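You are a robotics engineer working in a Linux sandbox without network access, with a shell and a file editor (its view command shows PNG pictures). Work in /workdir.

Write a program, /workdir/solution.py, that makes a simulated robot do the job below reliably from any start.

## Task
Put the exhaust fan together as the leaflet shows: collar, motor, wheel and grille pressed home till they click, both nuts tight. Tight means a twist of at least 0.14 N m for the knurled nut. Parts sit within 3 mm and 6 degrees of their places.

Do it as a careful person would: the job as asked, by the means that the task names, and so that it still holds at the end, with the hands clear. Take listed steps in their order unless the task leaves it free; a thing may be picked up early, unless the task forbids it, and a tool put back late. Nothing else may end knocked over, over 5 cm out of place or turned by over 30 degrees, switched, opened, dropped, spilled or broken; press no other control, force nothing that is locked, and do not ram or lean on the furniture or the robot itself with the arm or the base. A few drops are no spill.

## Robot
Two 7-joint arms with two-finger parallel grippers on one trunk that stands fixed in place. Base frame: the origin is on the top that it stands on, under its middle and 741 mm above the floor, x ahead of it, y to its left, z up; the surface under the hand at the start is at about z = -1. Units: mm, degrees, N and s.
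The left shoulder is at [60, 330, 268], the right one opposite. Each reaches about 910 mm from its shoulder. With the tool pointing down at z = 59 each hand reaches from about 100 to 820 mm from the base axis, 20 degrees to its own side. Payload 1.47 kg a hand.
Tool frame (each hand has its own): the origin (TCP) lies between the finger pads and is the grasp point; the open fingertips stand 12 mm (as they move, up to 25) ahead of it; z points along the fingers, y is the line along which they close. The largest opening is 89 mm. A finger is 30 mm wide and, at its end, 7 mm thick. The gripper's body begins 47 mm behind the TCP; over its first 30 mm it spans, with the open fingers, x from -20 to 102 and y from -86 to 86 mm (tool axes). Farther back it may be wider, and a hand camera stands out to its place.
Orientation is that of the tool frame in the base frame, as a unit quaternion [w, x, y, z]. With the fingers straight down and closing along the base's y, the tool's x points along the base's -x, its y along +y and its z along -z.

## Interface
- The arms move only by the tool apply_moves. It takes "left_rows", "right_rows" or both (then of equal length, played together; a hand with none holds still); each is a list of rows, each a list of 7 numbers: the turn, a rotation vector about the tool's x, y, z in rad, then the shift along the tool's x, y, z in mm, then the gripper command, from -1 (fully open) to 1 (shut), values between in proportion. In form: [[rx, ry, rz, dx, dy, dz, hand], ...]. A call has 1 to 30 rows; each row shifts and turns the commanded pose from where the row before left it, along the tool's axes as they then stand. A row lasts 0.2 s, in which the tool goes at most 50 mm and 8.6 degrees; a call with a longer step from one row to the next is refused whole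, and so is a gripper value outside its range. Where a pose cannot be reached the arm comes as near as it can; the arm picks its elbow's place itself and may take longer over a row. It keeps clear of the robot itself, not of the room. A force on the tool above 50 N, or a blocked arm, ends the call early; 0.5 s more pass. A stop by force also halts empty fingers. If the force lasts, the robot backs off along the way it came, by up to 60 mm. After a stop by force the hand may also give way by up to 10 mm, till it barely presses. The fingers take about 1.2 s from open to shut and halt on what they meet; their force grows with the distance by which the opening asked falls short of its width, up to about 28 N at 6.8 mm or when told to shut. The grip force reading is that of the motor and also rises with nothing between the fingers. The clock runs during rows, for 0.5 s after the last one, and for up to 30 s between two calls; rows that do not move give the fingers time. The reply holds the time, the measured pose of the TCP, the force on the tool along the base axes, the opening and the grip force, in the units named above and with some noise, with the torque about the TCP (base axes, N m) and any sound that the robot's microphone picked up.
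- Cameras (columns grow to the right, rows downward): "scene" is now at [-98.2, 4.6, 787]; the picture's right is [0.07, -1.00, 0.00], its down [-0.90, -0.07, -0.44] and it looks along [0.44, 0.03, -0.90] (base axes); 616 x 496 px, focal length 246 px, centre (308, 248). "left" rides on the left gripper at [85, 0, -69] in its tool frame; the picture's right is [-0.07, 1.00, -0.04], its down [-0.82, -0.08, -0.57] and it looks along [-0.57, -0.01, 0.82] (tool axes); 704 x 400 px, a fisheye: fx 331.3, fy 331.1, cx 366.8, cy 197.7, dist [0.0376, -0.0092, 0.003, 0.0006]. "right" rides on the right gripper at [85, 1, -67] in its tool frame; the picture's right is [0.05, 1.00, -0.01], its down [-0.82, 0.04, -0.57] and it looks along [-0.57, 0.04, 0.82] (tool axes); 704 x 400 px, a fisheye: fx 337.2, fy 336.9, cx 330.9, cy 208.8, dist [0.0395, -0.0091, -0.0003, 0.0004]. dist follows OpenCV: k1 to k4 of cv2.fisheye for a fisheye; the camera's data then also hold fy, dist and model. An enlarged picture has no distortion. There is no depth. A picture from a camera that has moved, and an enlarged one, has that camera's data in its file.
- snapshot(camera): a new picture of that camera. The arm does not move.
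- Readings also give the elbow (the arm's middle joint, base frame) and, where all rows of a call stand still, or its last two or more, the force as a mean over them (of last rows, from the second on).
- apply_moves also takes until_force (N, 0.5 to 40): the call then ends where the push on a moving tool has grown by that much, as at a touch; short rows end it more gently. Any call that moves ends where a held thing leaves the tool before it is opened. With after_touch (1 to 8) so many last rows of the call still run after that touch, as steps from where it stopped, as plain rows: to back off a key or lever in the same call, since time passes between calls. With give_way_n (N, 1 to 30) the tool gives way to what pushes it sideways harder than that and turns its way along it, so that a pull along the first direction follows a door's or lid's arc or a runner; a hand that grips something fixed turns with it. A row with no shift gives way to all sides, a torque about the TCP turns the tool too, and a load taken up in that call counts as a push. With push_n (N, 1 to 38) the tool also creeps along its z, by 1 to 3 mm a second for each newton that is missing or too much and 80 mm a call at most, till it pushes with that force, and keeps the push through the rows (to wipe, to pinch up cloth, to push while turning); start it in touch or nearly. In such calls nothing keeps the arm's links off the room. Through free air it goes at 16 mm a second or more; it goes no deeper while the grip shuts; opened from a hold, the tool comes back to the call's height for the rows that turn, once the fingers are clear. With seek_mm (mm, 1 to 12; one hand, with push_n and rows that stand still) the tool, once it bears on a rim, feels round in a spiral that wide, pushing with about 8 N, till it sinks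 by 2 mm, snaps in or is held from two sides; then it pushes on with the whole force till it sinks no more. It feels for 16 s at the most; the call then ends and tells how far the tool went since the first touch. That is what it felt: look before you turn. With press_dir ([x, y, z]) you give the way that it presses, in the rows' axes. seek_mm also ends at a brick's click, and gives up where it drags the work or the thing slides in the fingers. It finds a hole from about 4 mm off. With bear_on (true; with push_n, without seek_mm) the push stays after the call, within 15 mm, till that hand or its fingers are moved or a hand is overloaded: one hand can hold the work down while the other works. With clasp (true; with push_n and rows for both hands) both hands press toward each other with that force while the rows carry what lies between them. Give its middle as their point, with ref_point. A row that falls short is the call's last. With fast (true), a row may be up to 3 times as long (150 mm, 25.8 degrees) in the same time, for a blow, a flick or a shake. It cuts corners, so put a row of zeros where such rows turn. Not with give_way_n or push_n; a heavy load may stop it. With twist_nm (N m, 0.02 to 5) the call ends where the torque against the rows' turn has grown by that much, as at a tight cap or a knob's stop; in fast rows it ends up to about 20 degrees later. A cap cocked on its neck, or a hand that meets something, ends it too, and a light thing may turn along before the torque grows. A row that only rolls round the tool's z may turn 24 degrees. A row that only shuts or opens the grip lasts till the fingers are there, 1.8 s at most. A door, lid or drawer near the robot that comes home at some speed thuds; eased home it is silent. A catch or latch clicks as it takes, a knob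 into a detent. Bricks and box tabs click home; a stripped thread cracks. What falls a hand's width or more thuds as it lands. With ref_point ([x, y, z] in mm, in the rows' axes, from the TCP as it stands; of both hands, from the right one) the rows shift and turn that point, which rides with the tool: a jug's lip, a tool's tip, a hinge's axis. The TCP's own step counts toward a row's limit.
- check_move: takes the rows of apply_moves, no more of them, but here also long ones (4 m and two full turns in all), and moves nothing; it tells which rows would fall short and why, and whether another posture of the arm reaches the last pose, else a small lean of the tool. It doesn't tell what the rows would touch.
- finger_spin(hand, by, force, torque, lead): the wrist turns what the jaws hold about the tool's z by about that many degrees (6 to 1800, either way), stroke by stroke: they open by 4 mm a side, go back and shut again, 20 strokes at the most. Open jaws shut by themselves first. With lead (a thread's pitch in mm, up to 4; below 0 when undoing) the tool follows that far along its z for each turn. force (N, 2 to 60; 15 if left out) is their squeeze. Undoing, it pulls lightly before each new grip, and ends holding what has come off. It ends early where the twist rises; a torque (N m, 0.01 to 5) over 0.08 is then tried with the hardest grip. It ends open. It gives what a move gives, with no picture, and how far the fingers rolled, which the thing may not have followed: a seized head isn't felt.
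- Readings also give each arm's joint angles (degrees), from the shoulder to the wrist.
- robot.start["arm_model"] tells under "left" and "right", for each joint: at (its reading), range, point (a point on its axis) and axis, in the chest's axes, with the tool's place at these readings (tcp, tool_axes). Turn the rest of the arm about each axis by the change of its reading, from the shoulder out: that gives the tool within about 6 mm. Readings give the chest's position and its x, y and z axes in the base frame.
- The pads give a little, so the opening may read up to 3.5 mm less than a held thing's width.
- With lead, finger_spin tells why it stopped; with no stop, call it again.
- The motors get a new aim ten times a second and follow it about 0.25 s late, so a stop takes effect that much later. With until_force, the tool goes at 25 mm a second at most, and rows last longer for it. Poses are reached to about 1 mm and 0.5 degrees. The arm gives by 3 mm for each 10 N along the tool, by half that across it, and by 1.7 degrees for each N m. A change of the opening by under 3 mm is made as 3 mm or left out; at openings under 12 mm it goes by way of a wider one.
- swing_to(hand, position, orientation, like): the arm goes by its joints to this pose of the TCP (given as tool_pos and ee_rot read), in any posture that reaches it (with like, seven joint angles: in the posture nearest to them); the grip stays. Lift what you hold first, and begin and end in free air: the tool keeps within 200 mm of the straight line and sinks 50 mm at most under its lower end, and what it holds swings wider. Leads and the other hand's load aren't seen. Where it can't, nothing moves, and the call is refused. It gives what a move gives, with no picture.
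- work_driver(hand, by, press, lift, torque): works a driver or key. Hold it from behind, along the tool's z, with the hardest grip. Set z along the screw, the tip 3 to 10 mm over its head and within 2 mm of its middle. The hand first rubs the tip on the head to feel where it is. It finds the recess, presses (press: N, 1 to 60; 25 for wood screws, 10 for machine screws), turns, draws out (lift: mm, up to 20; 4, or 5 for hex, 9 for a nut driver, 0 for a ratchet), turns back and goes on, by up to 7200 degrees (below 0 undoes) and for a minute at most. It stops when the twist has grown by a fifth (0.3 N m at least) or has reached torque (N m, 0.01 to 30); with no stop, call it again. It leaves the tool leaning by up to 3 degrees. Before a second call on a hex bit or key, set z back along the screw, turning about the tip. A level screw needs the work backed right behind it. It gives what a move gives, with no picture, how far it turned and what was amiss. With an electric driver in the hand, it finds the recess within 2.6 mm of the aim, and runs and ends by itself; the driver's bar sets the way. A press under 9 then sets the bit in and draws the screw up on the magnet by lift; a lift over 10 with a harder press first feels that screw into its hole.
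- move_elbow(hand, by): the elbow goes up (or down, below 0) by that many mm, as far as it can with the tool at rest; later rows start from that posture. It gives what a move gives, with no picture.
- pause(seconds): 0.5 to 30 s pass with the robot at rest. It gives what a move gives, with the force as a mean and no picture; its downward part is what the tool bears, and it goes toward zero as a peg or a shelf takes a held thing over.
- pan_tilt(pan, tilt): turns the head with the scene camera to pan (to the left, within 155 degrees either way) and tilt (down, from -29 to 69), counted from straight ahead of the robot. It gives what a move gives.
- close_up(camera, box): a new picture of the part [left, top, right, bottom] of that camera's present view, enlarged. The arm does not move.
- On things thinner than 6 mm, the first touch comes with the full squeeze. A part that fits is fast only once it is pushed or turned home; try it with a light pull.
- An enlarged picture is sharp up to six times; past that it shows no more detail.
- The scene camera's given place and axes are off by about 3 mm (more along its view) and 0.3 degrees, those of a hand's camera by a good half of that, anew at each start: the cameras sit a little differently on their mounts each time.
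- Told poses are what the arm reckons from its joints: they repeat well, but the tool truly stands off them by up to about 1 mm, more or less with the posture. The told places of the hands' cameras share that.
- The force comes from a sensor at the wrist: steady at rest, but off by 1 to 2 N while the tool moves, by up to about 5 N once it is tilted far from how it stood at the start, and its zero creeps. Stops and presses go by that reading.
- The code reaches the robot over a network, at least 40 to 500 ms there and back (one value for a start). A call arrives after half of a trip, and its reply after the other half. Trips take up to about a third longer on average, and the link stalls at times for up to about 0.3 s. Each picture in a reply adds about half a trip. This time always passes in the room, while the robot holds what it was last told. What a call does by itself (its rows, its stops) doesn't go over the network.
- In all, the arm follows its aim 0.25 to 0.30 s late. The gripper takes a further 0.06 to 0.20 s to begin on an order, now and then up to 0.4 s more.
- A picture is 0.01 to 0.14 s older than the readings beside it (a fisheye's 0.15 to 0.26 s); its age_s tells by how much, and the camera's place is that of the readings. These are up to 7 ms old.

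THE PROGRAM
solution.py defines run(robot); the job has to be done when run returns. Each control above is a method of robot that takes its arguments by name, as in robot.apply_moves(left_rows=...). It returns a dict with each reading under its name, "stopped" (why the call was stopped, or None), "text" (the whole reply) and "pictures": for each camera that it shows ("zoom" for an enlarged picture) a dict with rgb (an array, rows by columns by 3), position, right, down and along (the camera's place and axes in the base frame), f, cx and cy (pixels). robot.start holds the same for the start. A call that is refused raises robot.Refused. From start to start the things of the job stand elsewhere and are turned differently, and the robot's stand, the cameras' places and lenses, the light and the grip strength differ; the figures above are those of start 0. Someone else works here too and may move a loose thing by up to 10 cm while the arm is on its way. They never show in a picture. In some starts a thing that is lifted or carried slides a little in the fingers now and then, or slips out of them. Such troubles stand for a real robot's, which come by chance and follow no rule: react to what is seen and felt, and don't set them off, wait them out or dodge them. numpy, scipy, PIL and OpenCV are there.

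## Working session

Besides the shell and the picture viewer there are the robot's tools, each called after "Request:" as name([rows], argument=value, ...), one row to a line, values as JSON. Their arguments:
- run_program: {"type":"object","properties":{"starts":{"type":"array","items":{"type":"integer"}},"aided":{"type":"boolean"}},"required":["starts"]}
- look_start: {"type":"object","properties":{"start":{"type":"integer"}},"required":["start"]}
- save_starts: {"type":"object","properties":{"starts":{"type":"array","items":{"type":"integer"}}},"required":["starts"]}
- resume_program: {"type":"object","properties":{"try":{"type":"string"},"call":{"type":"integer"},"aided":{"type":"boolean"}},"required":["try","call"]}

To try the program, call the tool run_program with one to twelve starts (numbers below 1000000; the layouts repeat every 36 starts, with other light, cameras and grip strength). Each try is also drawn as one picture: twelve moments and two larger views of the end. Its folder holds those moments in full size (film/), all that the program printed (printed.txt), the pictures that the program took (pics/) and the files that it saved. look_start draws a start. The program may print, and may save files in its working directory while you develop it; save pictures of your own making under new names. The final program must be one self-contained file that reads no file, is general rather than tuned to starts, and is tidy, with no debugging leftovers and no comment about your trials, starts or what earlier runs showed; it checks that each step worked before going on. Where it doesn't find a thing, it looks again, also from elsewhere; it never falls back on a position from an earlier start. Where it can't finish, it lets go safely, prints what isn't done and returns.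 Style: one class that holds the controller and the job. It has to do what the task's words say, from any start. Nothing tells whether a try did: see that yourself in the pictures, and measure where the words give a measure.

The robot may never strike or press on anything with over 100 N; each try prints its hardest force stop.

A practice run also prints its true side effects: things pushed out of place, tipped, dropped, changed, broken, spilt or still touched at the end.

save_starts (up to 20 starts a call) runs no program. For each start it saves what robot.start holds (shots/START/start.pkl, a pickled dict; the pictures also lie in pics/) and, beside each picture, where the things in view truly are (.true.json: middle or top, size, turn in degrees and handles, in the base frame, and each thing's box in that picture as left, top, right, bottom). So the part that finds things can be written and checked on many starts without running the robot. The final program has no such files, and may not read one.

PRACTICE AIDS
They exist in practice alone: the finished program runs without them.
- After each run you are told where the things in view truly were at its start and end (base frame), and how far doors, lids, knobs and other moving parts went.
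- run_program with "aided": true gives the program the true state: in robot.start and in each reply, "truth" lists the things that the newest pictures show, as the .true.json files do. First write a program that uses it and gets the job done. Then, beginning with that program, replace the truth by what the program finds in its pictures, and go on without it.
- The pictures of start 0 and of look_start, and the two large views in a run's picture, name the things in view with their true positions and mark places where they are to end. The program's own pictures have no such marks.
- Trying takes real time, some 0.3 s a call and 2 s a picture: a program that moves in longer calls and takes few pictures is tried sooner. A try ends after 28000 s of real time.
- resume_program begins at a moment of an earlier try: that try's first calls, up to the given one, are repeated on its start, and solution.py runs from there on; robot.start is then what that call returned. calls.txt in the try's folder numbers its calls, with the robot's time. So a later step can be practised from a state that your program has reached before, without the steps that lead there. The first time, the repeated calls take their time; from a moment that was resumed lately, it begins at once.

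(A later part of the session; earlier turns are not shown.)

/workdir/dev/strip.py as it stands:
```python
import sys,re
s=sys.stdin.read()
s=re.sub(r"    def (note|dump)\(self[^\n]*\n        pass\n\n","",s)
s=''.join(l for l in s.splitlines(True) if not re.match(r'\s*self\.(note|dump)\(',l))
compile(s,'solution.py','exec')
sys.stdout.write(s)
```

View /workdir/v/a.png

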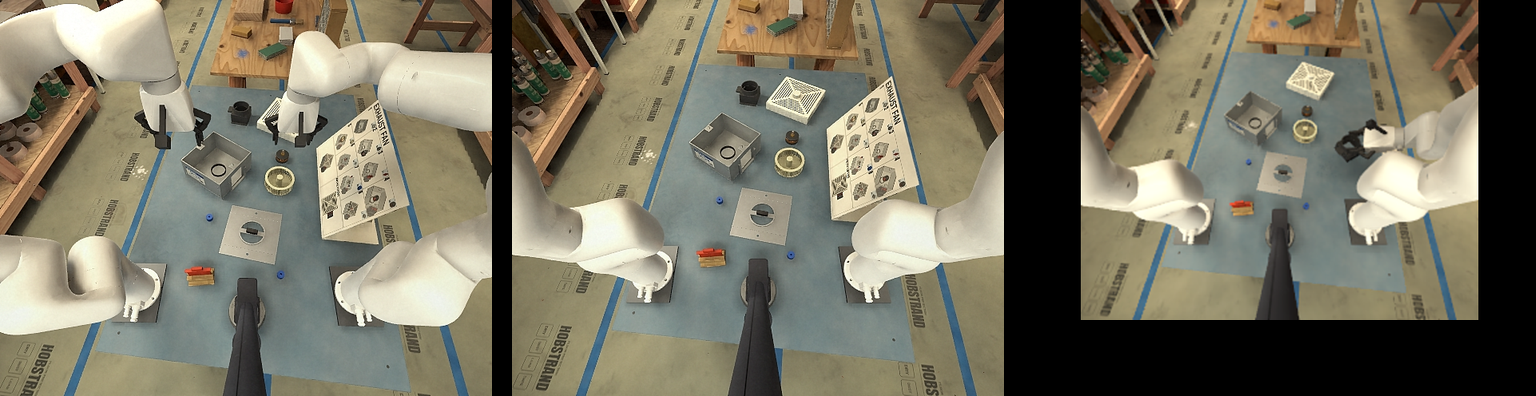

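```bash
cd /workdir && wc -l src/* && cat build.sh
```

```text
   219 src/a_geometry.py
   163 src/b_parts.py
   378 src/c_vision.py
   217 src/d_arm.py
  1042 src/e_job.py
     4 src/f_run.py
  2023 total
#!/bin/bash
# build.sh            -> final;  build.sh tail.py [state.pkl] -> dev
cd /workdir
if [ -z "$1" ]; then cat src/[a-f]_*.py | python3 dev/strip.py > solution.py; exit; fi
cat src/[a-e]_*.py dev/dev.py > solution.py
if [ -n "$2" ]; then echo "SAVED = '$(base64 -w0 $2)'" >> solution.py; fi
cat $1 >> solution.py
python3 -m py_compile solution.py
```

```bash
cd /workdir && cat src/c_vision*
```

```text
# ---------------------------------------------------------------- pictures

SURE = 0.05


def camera_pose(picture):
    pose = shift(*picture['position'])
    pose[:3, :3] = Rotation.from_matrix(np.array([picture[k] for k in ('right', 'down', 'along')]).T).as_matrix()
    return pose


def lens_pixels(lens, points):
    """Where points, given in a camera's own axes, lie in its plain picture."""
    sideways = np.maximum(norm(points[:, :2]), 1e-9)
    angle = np.minimum(np.arctan2(sideways, points[:, 2]), 1.3)
    if lens.get('model') == 'fisheye':
        radius = angle * np.polyval([*lens['dist'][::-1], 1], angle ** 2)
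    else:
        radius = np.tan(angle)
    return np.array([lens['cx'], lens['cy']]) + lens['f'] * points[:, :2] * (radius / sideways)[:, None]


def slopes(image):
    return [cv2.Sobel(image, cv2.CV_32F, *order, scale=1 / 8) for order in ((1, 0), (0, 1))]


def edge_field(dx, dy, faint):
    """Edge directions as doubled-angle vectors, of length near 1 on edges well above the faint level."""
    xx, yy, xy = (np.einsum('ijk,ijk->ij', a, b) for a, b in ((dx, dx), (dy, dy), (dx, dy)))
    strongest = cv2.dilate(xx + yy, np.ones((3, 3), np.uint8))
    return np.dstack([xx - yy, 2 * xy]) / (strongest + np.float32(faint ** 2))[..., None]


def doubled(normals):
    return np.stack([normals[..., 0] ** 2 - normals[..., 1] ** 2, 2 * normals[..., 0] * normals[..., 1]], -1)


def make_view(picture, mount, robot_bodies):
    """An undistorted picture, made ready for matching."""
    image = cv2.GaussianBlur(16 * np.sqrt(picture['rgb'].astype(np.float32) + 20), (0, 0), 0.9)
    dx, dy = slopes(image)
    faint = max(2.5 * float(np.median(np.hypot(norm(dx[::4, ::4]), norm(dy[::4, ::4])))), 1.2)
    return SimpleNamespace(rgb=picture['rgb'], image=image, dx=dx, dy=dy, faint=min(faint, 4.0),
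                           field=edge_field(dx, dy, 1.5 * min(faint, 4.0)), pose=camera_pose(picture) @ mount,
                           f=picture['f'], centre=np.array([picture['cx'], picture['cy']]) - 0.5,
                           size=np.array(image.shape[1::-1]), robot=robot_bodies)


def project(view, points):
    local = apply(inverse(view.pose), points)
    return view.centre + view.f * local[..., :2] / np.maximum(local[..., 2:], 1.0)


def in_frame(view, pixels, border=3):
    return ((pixels >= border) & (pixels <= view.size - 1 - border)).all(-1)


def sample(image, pixels):
    return cv2.remap(image, pixels.astype(np.float32), None, cv2.INTER_LINEAR, borderMode=cv2.BORDER_REPLICATE)


def in_sight(points, eye, bodies):
    """Which points the eye sees past the bodies, each of them (solids, pose)."""
    seen = np.ones(len(points), bool)
    for solids, pose in bodies if len(points) else ():
        back = inverse(pose)
        seen[seen] = ~hidden(solids, apply(back, points[seen]), apply(back, eye))
    return seen


def facing_edges(part, eye):
    """The edge points and directions that the part turns to an eye, which is given in the part's frame."""
    rims, rims_along = outlines(part.solids, eye, part.spacing)
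    points, along = np.r_[part.points, rims], np.r_[part.along, rims_along]
    facing = ~hidden(part.solids, points, eye) & (norm(np.cross(along, eye - points)) > 0.15 * norm(eye - points))
    return points[facing], along[facing]


def seen_edges(part, pose, view, others):
    """The part's edge points and directions that the view can show, and their share of those facing it."""
    points, along = facing_edges(part, apply(inverse(pose), view.pose[:3, 3]))
    placed = apply(pose, points)
    seen = in_frame(view, project(view, placed))
    seen[seen] = in_sight(placed[seen], view.pose[:3, 3], [*view.robot, *others])
    return points[seen], along[seen], seen.mean()


def edge_pixels(view, pose, frame, points, along):
    """Pixels and normals of edge points, and how the pixels move with a step of the frame."""
    placed = apply(pose, points)
    pixels = project(view, placed)
    tangents = project(view, apply(pose, points + 0.1 * along)) - pixels
    normals = tangents[:, ::-1] * [1, -1] / np.maximum(norm(tangents), 1e-9)[:, None]
    axes = frame[:3, :3].T
    motions = [*axes, *(np.radians(np.cross(axis, placed - frame[:3, 3])) for axis in axes)]
    return pixels, normals, np.stack([project(view, placed + 0.01 * m) - pixels for m in motions], -1) * 100


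def unexplained(view, known):
    """The view without its soft shadows and the edges that the known things, each (part, pose), account for."""
    keep, directions = np.ones((*view.size[::-1], 1), np.float32), view.field / (norm(view.field)[..., None] + 1e-9)
    around = np.mgrid[-4:5, -4:5].reshape(2, -1).T
    for part, pose in known:
        points, along, _ = seen_edges(part, pose, view, ())
        if len(points):
            pixels, normals, _ = edge_pixels(view, pose, pose, points, along)
            columns, rows = np.moveaxis(np.clip(pixels.round().astype(int)[:, None] + around, 0, view.size - 1), -1, 0)
            alike = (directions[rows, columns] * doubled(normals)[:, None]).sum(-1) > 0.93
            keep[rows[alike], columns[alike]] = 0
    sharpness = norm(np.dstack([view.dx, view.dy])) / (norm(np.dstack(slopes(cv2.GaussianBlur(view.image, (0, 0), 3)))) + 0.3)
    sharp = np.clip(sharpness - 1.1, 0, 1)[..., None]
    return changed(view, field=keep * sharp * view.field, dx=keep * view.dx, dy=keep * view.dy)


def edge_offsets(view, pixels, normals, width):
    """How far along the normals the picture's edges lie, and how sure each is, from 0 to 1."""
    steps = np.arange(-int(2.5 * width) - 2, int(2.5 * width) + 3)
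    grid = pixels[:, None] + steps[:, None] * normals[:, None]
    dx, dy = sample(view.dx, grid), sample(view.dy, grid)
    nx, ny = normals.T[:, :, None, None]
    across, lengthwise = norm(dx * nx + dy * ny), norm(dx * ny - dy * nx)[:, 1:-1]
    before, here, after = across[:, :-2], across[:, 1:-1], across[:, 2:]
    peak = (here > before) & (here >= after) & (here > 1.8 * lengthwise)
    offsets = steps[1:-1] + peak * 0.5 * (before - after) / np.minimum(before - 2 * here + after, -1e-6)
    weights = peak * here ** 4 / (here ** 4 + view.faint ** 4) * np.exp(-0.5 * (offsets / width) ** 2)
    return (weights ** 2 * offsets).sum(1) / ((weights ** 2).sum(1) + 1e-12), weights.max(1)


def fit(part, pose, views, spread, others=(), frame=None):
    """Lays the part's edges onto the pictures' edges.

    spread says how far off the pose may be, along and about the frame's axes. The result holds the
    pose, the share of the part in view (seen) and the share of that which met an edge (score).
    """
    frame = shift(*apply(pose, part.middle)) if frame is None else frame
    local, spread, step = inverse(frame) @ pose, np.asarray(spread, float), np.zeros(6)
    random = np.random.default_rng(0)
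    views = [view for view in views if in_frame(view, project(view, apply(pose, part.skin))).any()]

    def sightings():
        found = [(view, view.f / max(apply(inverse(view.pose) @ pose, part.middle)[2], 50),
                  *seen_edges(part, frame @ from_step(step) @ local, view, others)) for view in views]
        return [entry for entry in found if len(entry[2]) >= 12]

    shown = sightings()
    if not shown:
        return SimpleNamespace(pose=pose, score=0.0, seen=0.0)
    stride = max(1, sum(len(entry[2]) for entry in shown) // 200)
    rough = [(view, scale, *edge_pixels(view, pose, frame, points[::stride], along[::stride]))
             for view, scale, points, along, _ in shown]
    effect = np.sqrt(np.concatenate([(motion ** 2).sum(1) / scale ** 2 for _, scale, _, _, motion in rough]).mean(0))
    trials = np.r_[[step], random.uniform(-2, 2, (2000, 6)) * spread]
    for blur in np.geomspace(max(0.4 * (spread * effect).max(), 0.8), 0.5, 5):
        merit = 0.0
        for view, scale, pixels, normals, motion in rough:
            size = 2 * max(1, round(blur * scale)) + 1
            field = cv2.blur(cv2.blur(view.field, (size, size)), (size, size))
            moved = pixels + (trials @ motion.reshape(-1, 6).T).reshape(len(trials), -1, 2)
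            merit = merit + np.einsum('tnk,nk->t', sample(field, moved), doubled(normals))
        best = trials[np.argsort(-merit)[:25]]
        jitter = random.normal(size=(1000, 6)) * np.minimum(0.7 * blur / (effect + 1e-6), 0.5 * spread)
        trials = np.r_[best, np.clip(np.repeat(best, 40, 0) + jitter, -2.2 * spread, 2.2 * spread)]
    step = best[0]
    for widths in ((1.2, 0.8, 0.6), (0.5, 0.4, 0.3, 0.3, 0.45)):
        shown = sightings()
        if not shown:
            return SimpleNamespace(pose=pose, score=0.0, seen=0.0)
        for width in widths:
            now = frame @ from_step(step)
            firmness, pull, sure = np.diag(spread ** -2), -step / spread ** 2, []
            for view, scale, points, along, _ in shown:
                pixels, normals, motion = edge_pixels(view, now @ local, now, points, along)
                window = max(width * scale, 0.6 + 1.2 * width)
                offsets, weights = edge_offsets(view, pixels, normals, window)
                rows = np.einsum('nk,nkj->nj', normals, motion) / (2 * window)
                firmness = firmness + rows.T @ (rows * weights[:, None])
                pull = pull + rows.T @ (weights * offsets) / (2 * window)
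                sure.append(weights)
            step = step + np.linalg.solve(firmness, pull)
    return SimpleNamespace(pose=frame @ from_step(step) @ local, score=float(np.concatenate(sure).mean()),
                           seen=min(1.0, sum(entry[4] for entry in shown)))


def best_fit(part, guesses, views, others=(), frame=None):
    """Fits from one guess (pose, spread) after another till one fits well; a later one has to be clearly better."""
    best = None
    for pose, spread in guesses:
        found = fit(part, pose, views, spread, others, frame)
        if best is None or found.score > best.score + 0.06:
            best = found
        if best.score > 0.7:
            break
    return best


def flat(shifted, turned):
    """The spread of a thing that lies level at a known height."""
    return shifted, shifted, SURE, SURE, SURE, turned


def evidence(part, pose, views, others):
    """How many of the part's edge points the views bear out, less a share of those that they don't."""
    total = 0.0
    for view in views:
        points, along, _ = seen_edges(part, pose, view, others)
        if len(points):
            pixels, normals, _ = edge_pixels(view, pose, pose, points, along)
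            total += (edge_offsets(view, pixels, normals, 1.5)[1] - 0.3).sum()
    return total


def ribbing(pose, height, views):
    """How strongly the side of a nut shows ribs at that height."""
    total = 0.0
    for view in views:
        angles = np.radians(heading(apply(inverse(pose), view.pose[:3, 3])) + np.arange(-42, 43, 3))
        ring = apply(pose, np.c_[11.6 * np.cos(angles), 11.6 * np.sin(angles), np.full(len(angles), height)])
        rings = project(view, ring + np.linspace(-0.6, 0.6, 5)[:, None, None] * pose[:3, 2])
        total += norm(np.diff(sample(view.image, rings).mean(0), 2, axis=0)).mean()
    return total


def tones(view):
    """Log brightness and log red-to-blue ratio of each pixel, counted from those of the blue mat."""
    if not hasattr(view, 'tones'):
        logs = np.log(cv2.blur(view.rgb, (3, 3)).astype(np.float32) + 10)
        both = np.dstack([logs.mean(2), logs[..., 0] - logs[..., 2]])
        some = both[::8, ::8].reshape(-1, 2)
        view.tones = both - np.median(some[some[:, 1] <= np.percentile(some[:, 1], 20)], axis=0)
    return view.tones


def coloured(part, values):
    light, warmth = np.moveaxis(values, -1, 0)
    return (part.light[0] < light) & (light < part.light[1]) & (part.warmth[0] < warmth) & (warmth < part.warmth[1])


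def colour_share(part, pose, views, others=()):
    """How much of the part's face has the part's colour in the views."""
    middle = apply(pose, part.middle)
    points, values = middle + 0.85 * (apply(pose, part.skin) - middle), [np.zeros((0, 2))]
    for view in views:
        shown = points[in_frame(view, project(view, points))]
        shown = shown[in_sight(shown, view.pose[:3, 3], others and [*view.robot, *others])]
        if len(shown):
            values.append(sample(tones(view), project(view, shown)[None])[0])
    values = np.concatenate(values)
    return coloured(part, values).sum() / max(len(values), 10) * (values[:, 1] > part.warmest).any()


def mat_points(view):
    """Points of the table's plane at which the view shows the blue mat that the robot stands on."""
    ticks = np.arange(-1400.0, 1400.0, 10.0)
    grid = np.stack(np.meshgrid(ticks, ticks, [0.0]), -1)[:, :, 0]
    pixels = project(view, grid)
    shown = in_frame(view, pixels)
    light, warmth = np.moveaxis(sample(tones(view), pixels), -1, 0)
    near = norm(grid) < 350
    bluest = near & (warmth <= np.percentile(warmth[near], 25))
    alike = (np.abs(warmth - np.median(warmth[bluest])) < 0.11) & (np.abs(light - np.median(light[bluest])) < 0.4)
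    patches = cv2.morphologyEx((shown & alike).astype(np.uint8), cv2.MORPH_OPEN, np.ones((5, 5), np.uint8))
    _, labels, sizes, _ = cv2.connectedComponentsWithStats(patches)
    patches[sizes[labels, cv2.CC_STAT_AREA] < 200] = 0
    groups = cv2.connectedComponents(cv2.dilate(patches, np.ones((31, 31), np.uint8)))[1]
    return grid[(patches > 0) & (groups == np.median(groups[bluest]))][:, :2].astype(np.float32)


def make_plan(views, table, low, high, cell=1.25):
    """The edges of views that were all taken from one place, as seen from above on the table's plane."""
    eye = views[0].pose[:3, 3]
    grid = np.stack(np.meshgrid(np.arange(low[0], high[0], cell), np.arange(low[1], high[1], cell), [table]), -1)
    field = np.zeros((*grid.shape[:2], 2), np.float32)
    for view in views:
        pixels = project(view, grid[:, :, 0])
        covered = in_frame(view, pixels)
        coarser = max(cell * view.f / (eye[2] - table), 1.0)
        image = cv2.GaussianBlur(view.image, (0, 0), 0.35 * coarser)
        field[covered] = edge_field(*slopes(sample(image, pixels)), 1.5 * view.faint * np.sqrt(coarser))[covered]
    return SimpleNamespace(views=views, field=field, eye=eye, table=table, low=np.array(low, float),
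                           high=np.array(high, float), cell=cell)


def blank_out(plan, points):
    """Takes the edges of a known thing, given by points on its skin, out of the plan."""
    rays = points - plan.eye
    cells = (plan.eye[:2] + rays[:, :2] * (plan.table - plan.eye[2]) / np.minimum(rays[:, 2:], -1) - plan.low) / plan.cell
    cv2.fillConvexPoly(plan.field, cv2.convexHull(np.clip(cells, -9000, 9000).astype(np.int32)), 0)


def likely_poses(part, rest, plan, count=150):
    """The poses on the table at which the part's level edges meet the plan's edges best."""
    points, along = apply(rest, part.points), part.along @ rest[:3, :3].T
    eyes = [apply(inverse(rest) @ turn('z', a), [400, 0, 800]) for a in range(20, 360, 90)]
    use = (np.abs(along[:, 2]) < 0.1) & (sum(~hidden(part.solids, part.points, eye) for eye in eyes) >= 3)
    points, directions = points[use], -doubled(along[use, :2])
    levels = np.round(points[:, 2] / 8)
    extent = norm(points[:, :2]).max()
    cell = float(np.clip(extent / 18, 1.5, 7))
    half = int(extent / cell) + 2
    size = tuple(int(n) for n in (plan.high - plan.low) / cell)
    smooth = cv2.GaussianBlur(plan.field, (0, 0), 0.6 * cell / plan.cell)
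    layers = []
    for level in np.unique(levels):
        if np.mean(levels == level) > 0.04:
            grow = (plan.eye[2] - plan.table) / (plan.eye[2] - plan.table - points[levels == level, 2].mean())
            corner = plan.eye[:2] + grow * (plan.low - half * cell - plan.eye[:2]) - plan.low
            layers.append((levels == level, cv2.warpAffine(
                smooth, np.c_[np.eye(2) * grow * cell, corner] / plan.cell, (size[0] + 2 * half, size[1] + 2 * half),
                flags=cv2.INTER_LINEAR | cv2.WARP_INVERSE_MAP)))
    repeat = part.repeat if rest[2, 2] > 0.99 else 360
    best, best_yaw = np.full(size[::-1], -np.inf, np.float32), np.zeros(size[::-1], np.float32)
    for yaw in np.linspace(0, repeat, int(np.radians(repeat) * extent / (1.8 * cell)) + 1, endpoint=False):
        column, row = np.round(apply(turn('z', yaw), points)[:, :2] / cell).astype(int).T + half
        turned = directions @ turn('z', 2 * yaw)[:2, :2].T
        merit = 0.0
        for chosen, layer in layers:
            pattern = np.zeros((2 * half + 1, 2 * half + 1, 2), np.float32)
            np.add.at(pattern, (row[chosen], column[chosen]), turned[chosen])
            merit = merit + cv2.matchTemplate(layer, pattern, cv2.TM_CCORR)
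        best_yaw[merit > best] = yaw
        best = np.maximum(best, merit)
    rows, columns = np.nonzero((best == cv2.dilate(best, np.ones((7, 7), np.uint8))) & (best > 0.03 * len(points)))
    order = np.argsort(-best[rows, columns])[:count]
    return [shift(*(plan.low + cell * np.array([c, r])), plan.table) @ turn('z', best_yaw[r, c]) @ rest
            for r, c in zip(rows[order], columns[order])]


CELLS = 12


@functools.cache
def aspects(name):
    """Turns of a part from all sides, each with the pattern of edges that it then shows to an eye on the z axis."""
    part, turns, patterns = shape_of(name), [], []
    rolls = np.array([turn('z', roll) for roll in range(0, 360, 12)])
    for slant in range(0, 181, 12):
        for spin in np.linspace(0, part.repeat, int(part.repeat / 13 * np.sin(np.radians(slant))) + 1, endpoint=False):
            facing = turn('y', slant) @ turn('z', spin) @ shift(*-part.middle)
            points, along = facing_edges(part, apply(inverse(facing), (0, 0, 550)))
            placed, ways = carried(rolls @ facing, points), carried(rolls @ facing, along + part.middle)[..., :2]
            cells = np.round(placed[..., :2] / (1 - placed[..., 2:] / 550) / part.radius * (CELLS - 1)).astype(int) + CELLS
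            pattern = np.zeros((len(rolls), 2 * CELLS + 1, 2 * CELLS + 1, 2), np.float32)
            np.add.at(pattern, (np.arange(len(rolls))[:, None], cells[..., 1], cells[..., 0]),
                      doubled(ways[..., ::-1]) / (norm(ways)[..., None] + 0.05))
            turns.append(rolls @ facing)
            patterns.append(pattern.reshape(len(rolls), -1) / norm(pattern.reshape(len(rolls), -1))[:, None])
    return np.concatenate(turns), np.concatenate(patterns)


def tumbled_poses(name, view, middles):
    """Poses of any turn near the given middles, with how well the view's edges around the part's colour bear them out."""
    part, eye = shape_of(name), view.pose[:3, 3]
    middles = middles[in_frame(view, project(view, middles))]
    if not len(middles):
        return []
    scale, cell = view.f / np.median(norm(middles - eye)), part.radius / (CELLS - 1)

    def disc(diameter):
        return cv2.getStructuringElement(cv2.MORPH_ELLIPSE, (2 * int(diameter * scale / 2) + 1,) * 2)

    mask = cv2.morphologyEx(coloured(part, tones(view)).astype(np.uint8), cv2.MORPH_OPEN, disc(0 if name == 'grille' else 6))
    cover = cv2.blur(mask.astype(np.float32), disc(part.radius).shape)
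    middles = middles[cover[tuple(project(view, middles).astype(int).T[::-1])] > 0.3]
    middles = middles[in_sight(middles, eye, view.robot)]
    field = cv2.GaussianBlur(view.field * cv2.dilate(mask, disc(5))[..., None], (0, 0), 0.7 * cell * scale)
    ticks = cell * np.arange(-CELLS, CELLS + 1)
    grid, (turns, patterns), found = np.stack(np.meshgrid(ticks, ticks, [0.0]), -1).reshape(-1, 3), aspects(name), []
    for first in range(0, len(middles), 500):
        frames = np.tile(np.eye(4), (len(middles[first:first + 500]), 1, 1))
        frames[:, :3, 3] = middles[first:first + 500]
        toward = unit(eye - frames[:, :3, 3])
        right = unit(view.pose[:3, 0] - toward * (toward @ view.pose[:3, 0])[:, None])
        frames[:, :3, :3] = np.stack([right, np.cross(toward, right), toward], -1)
        merits = sample(field, project(view, carried(frames, grid))).reshape(len(frames), -1) @ patterns.T
        found += zip(merits.max(1), frames @ turns[merits.argmax(1)], frames)
    return found
```

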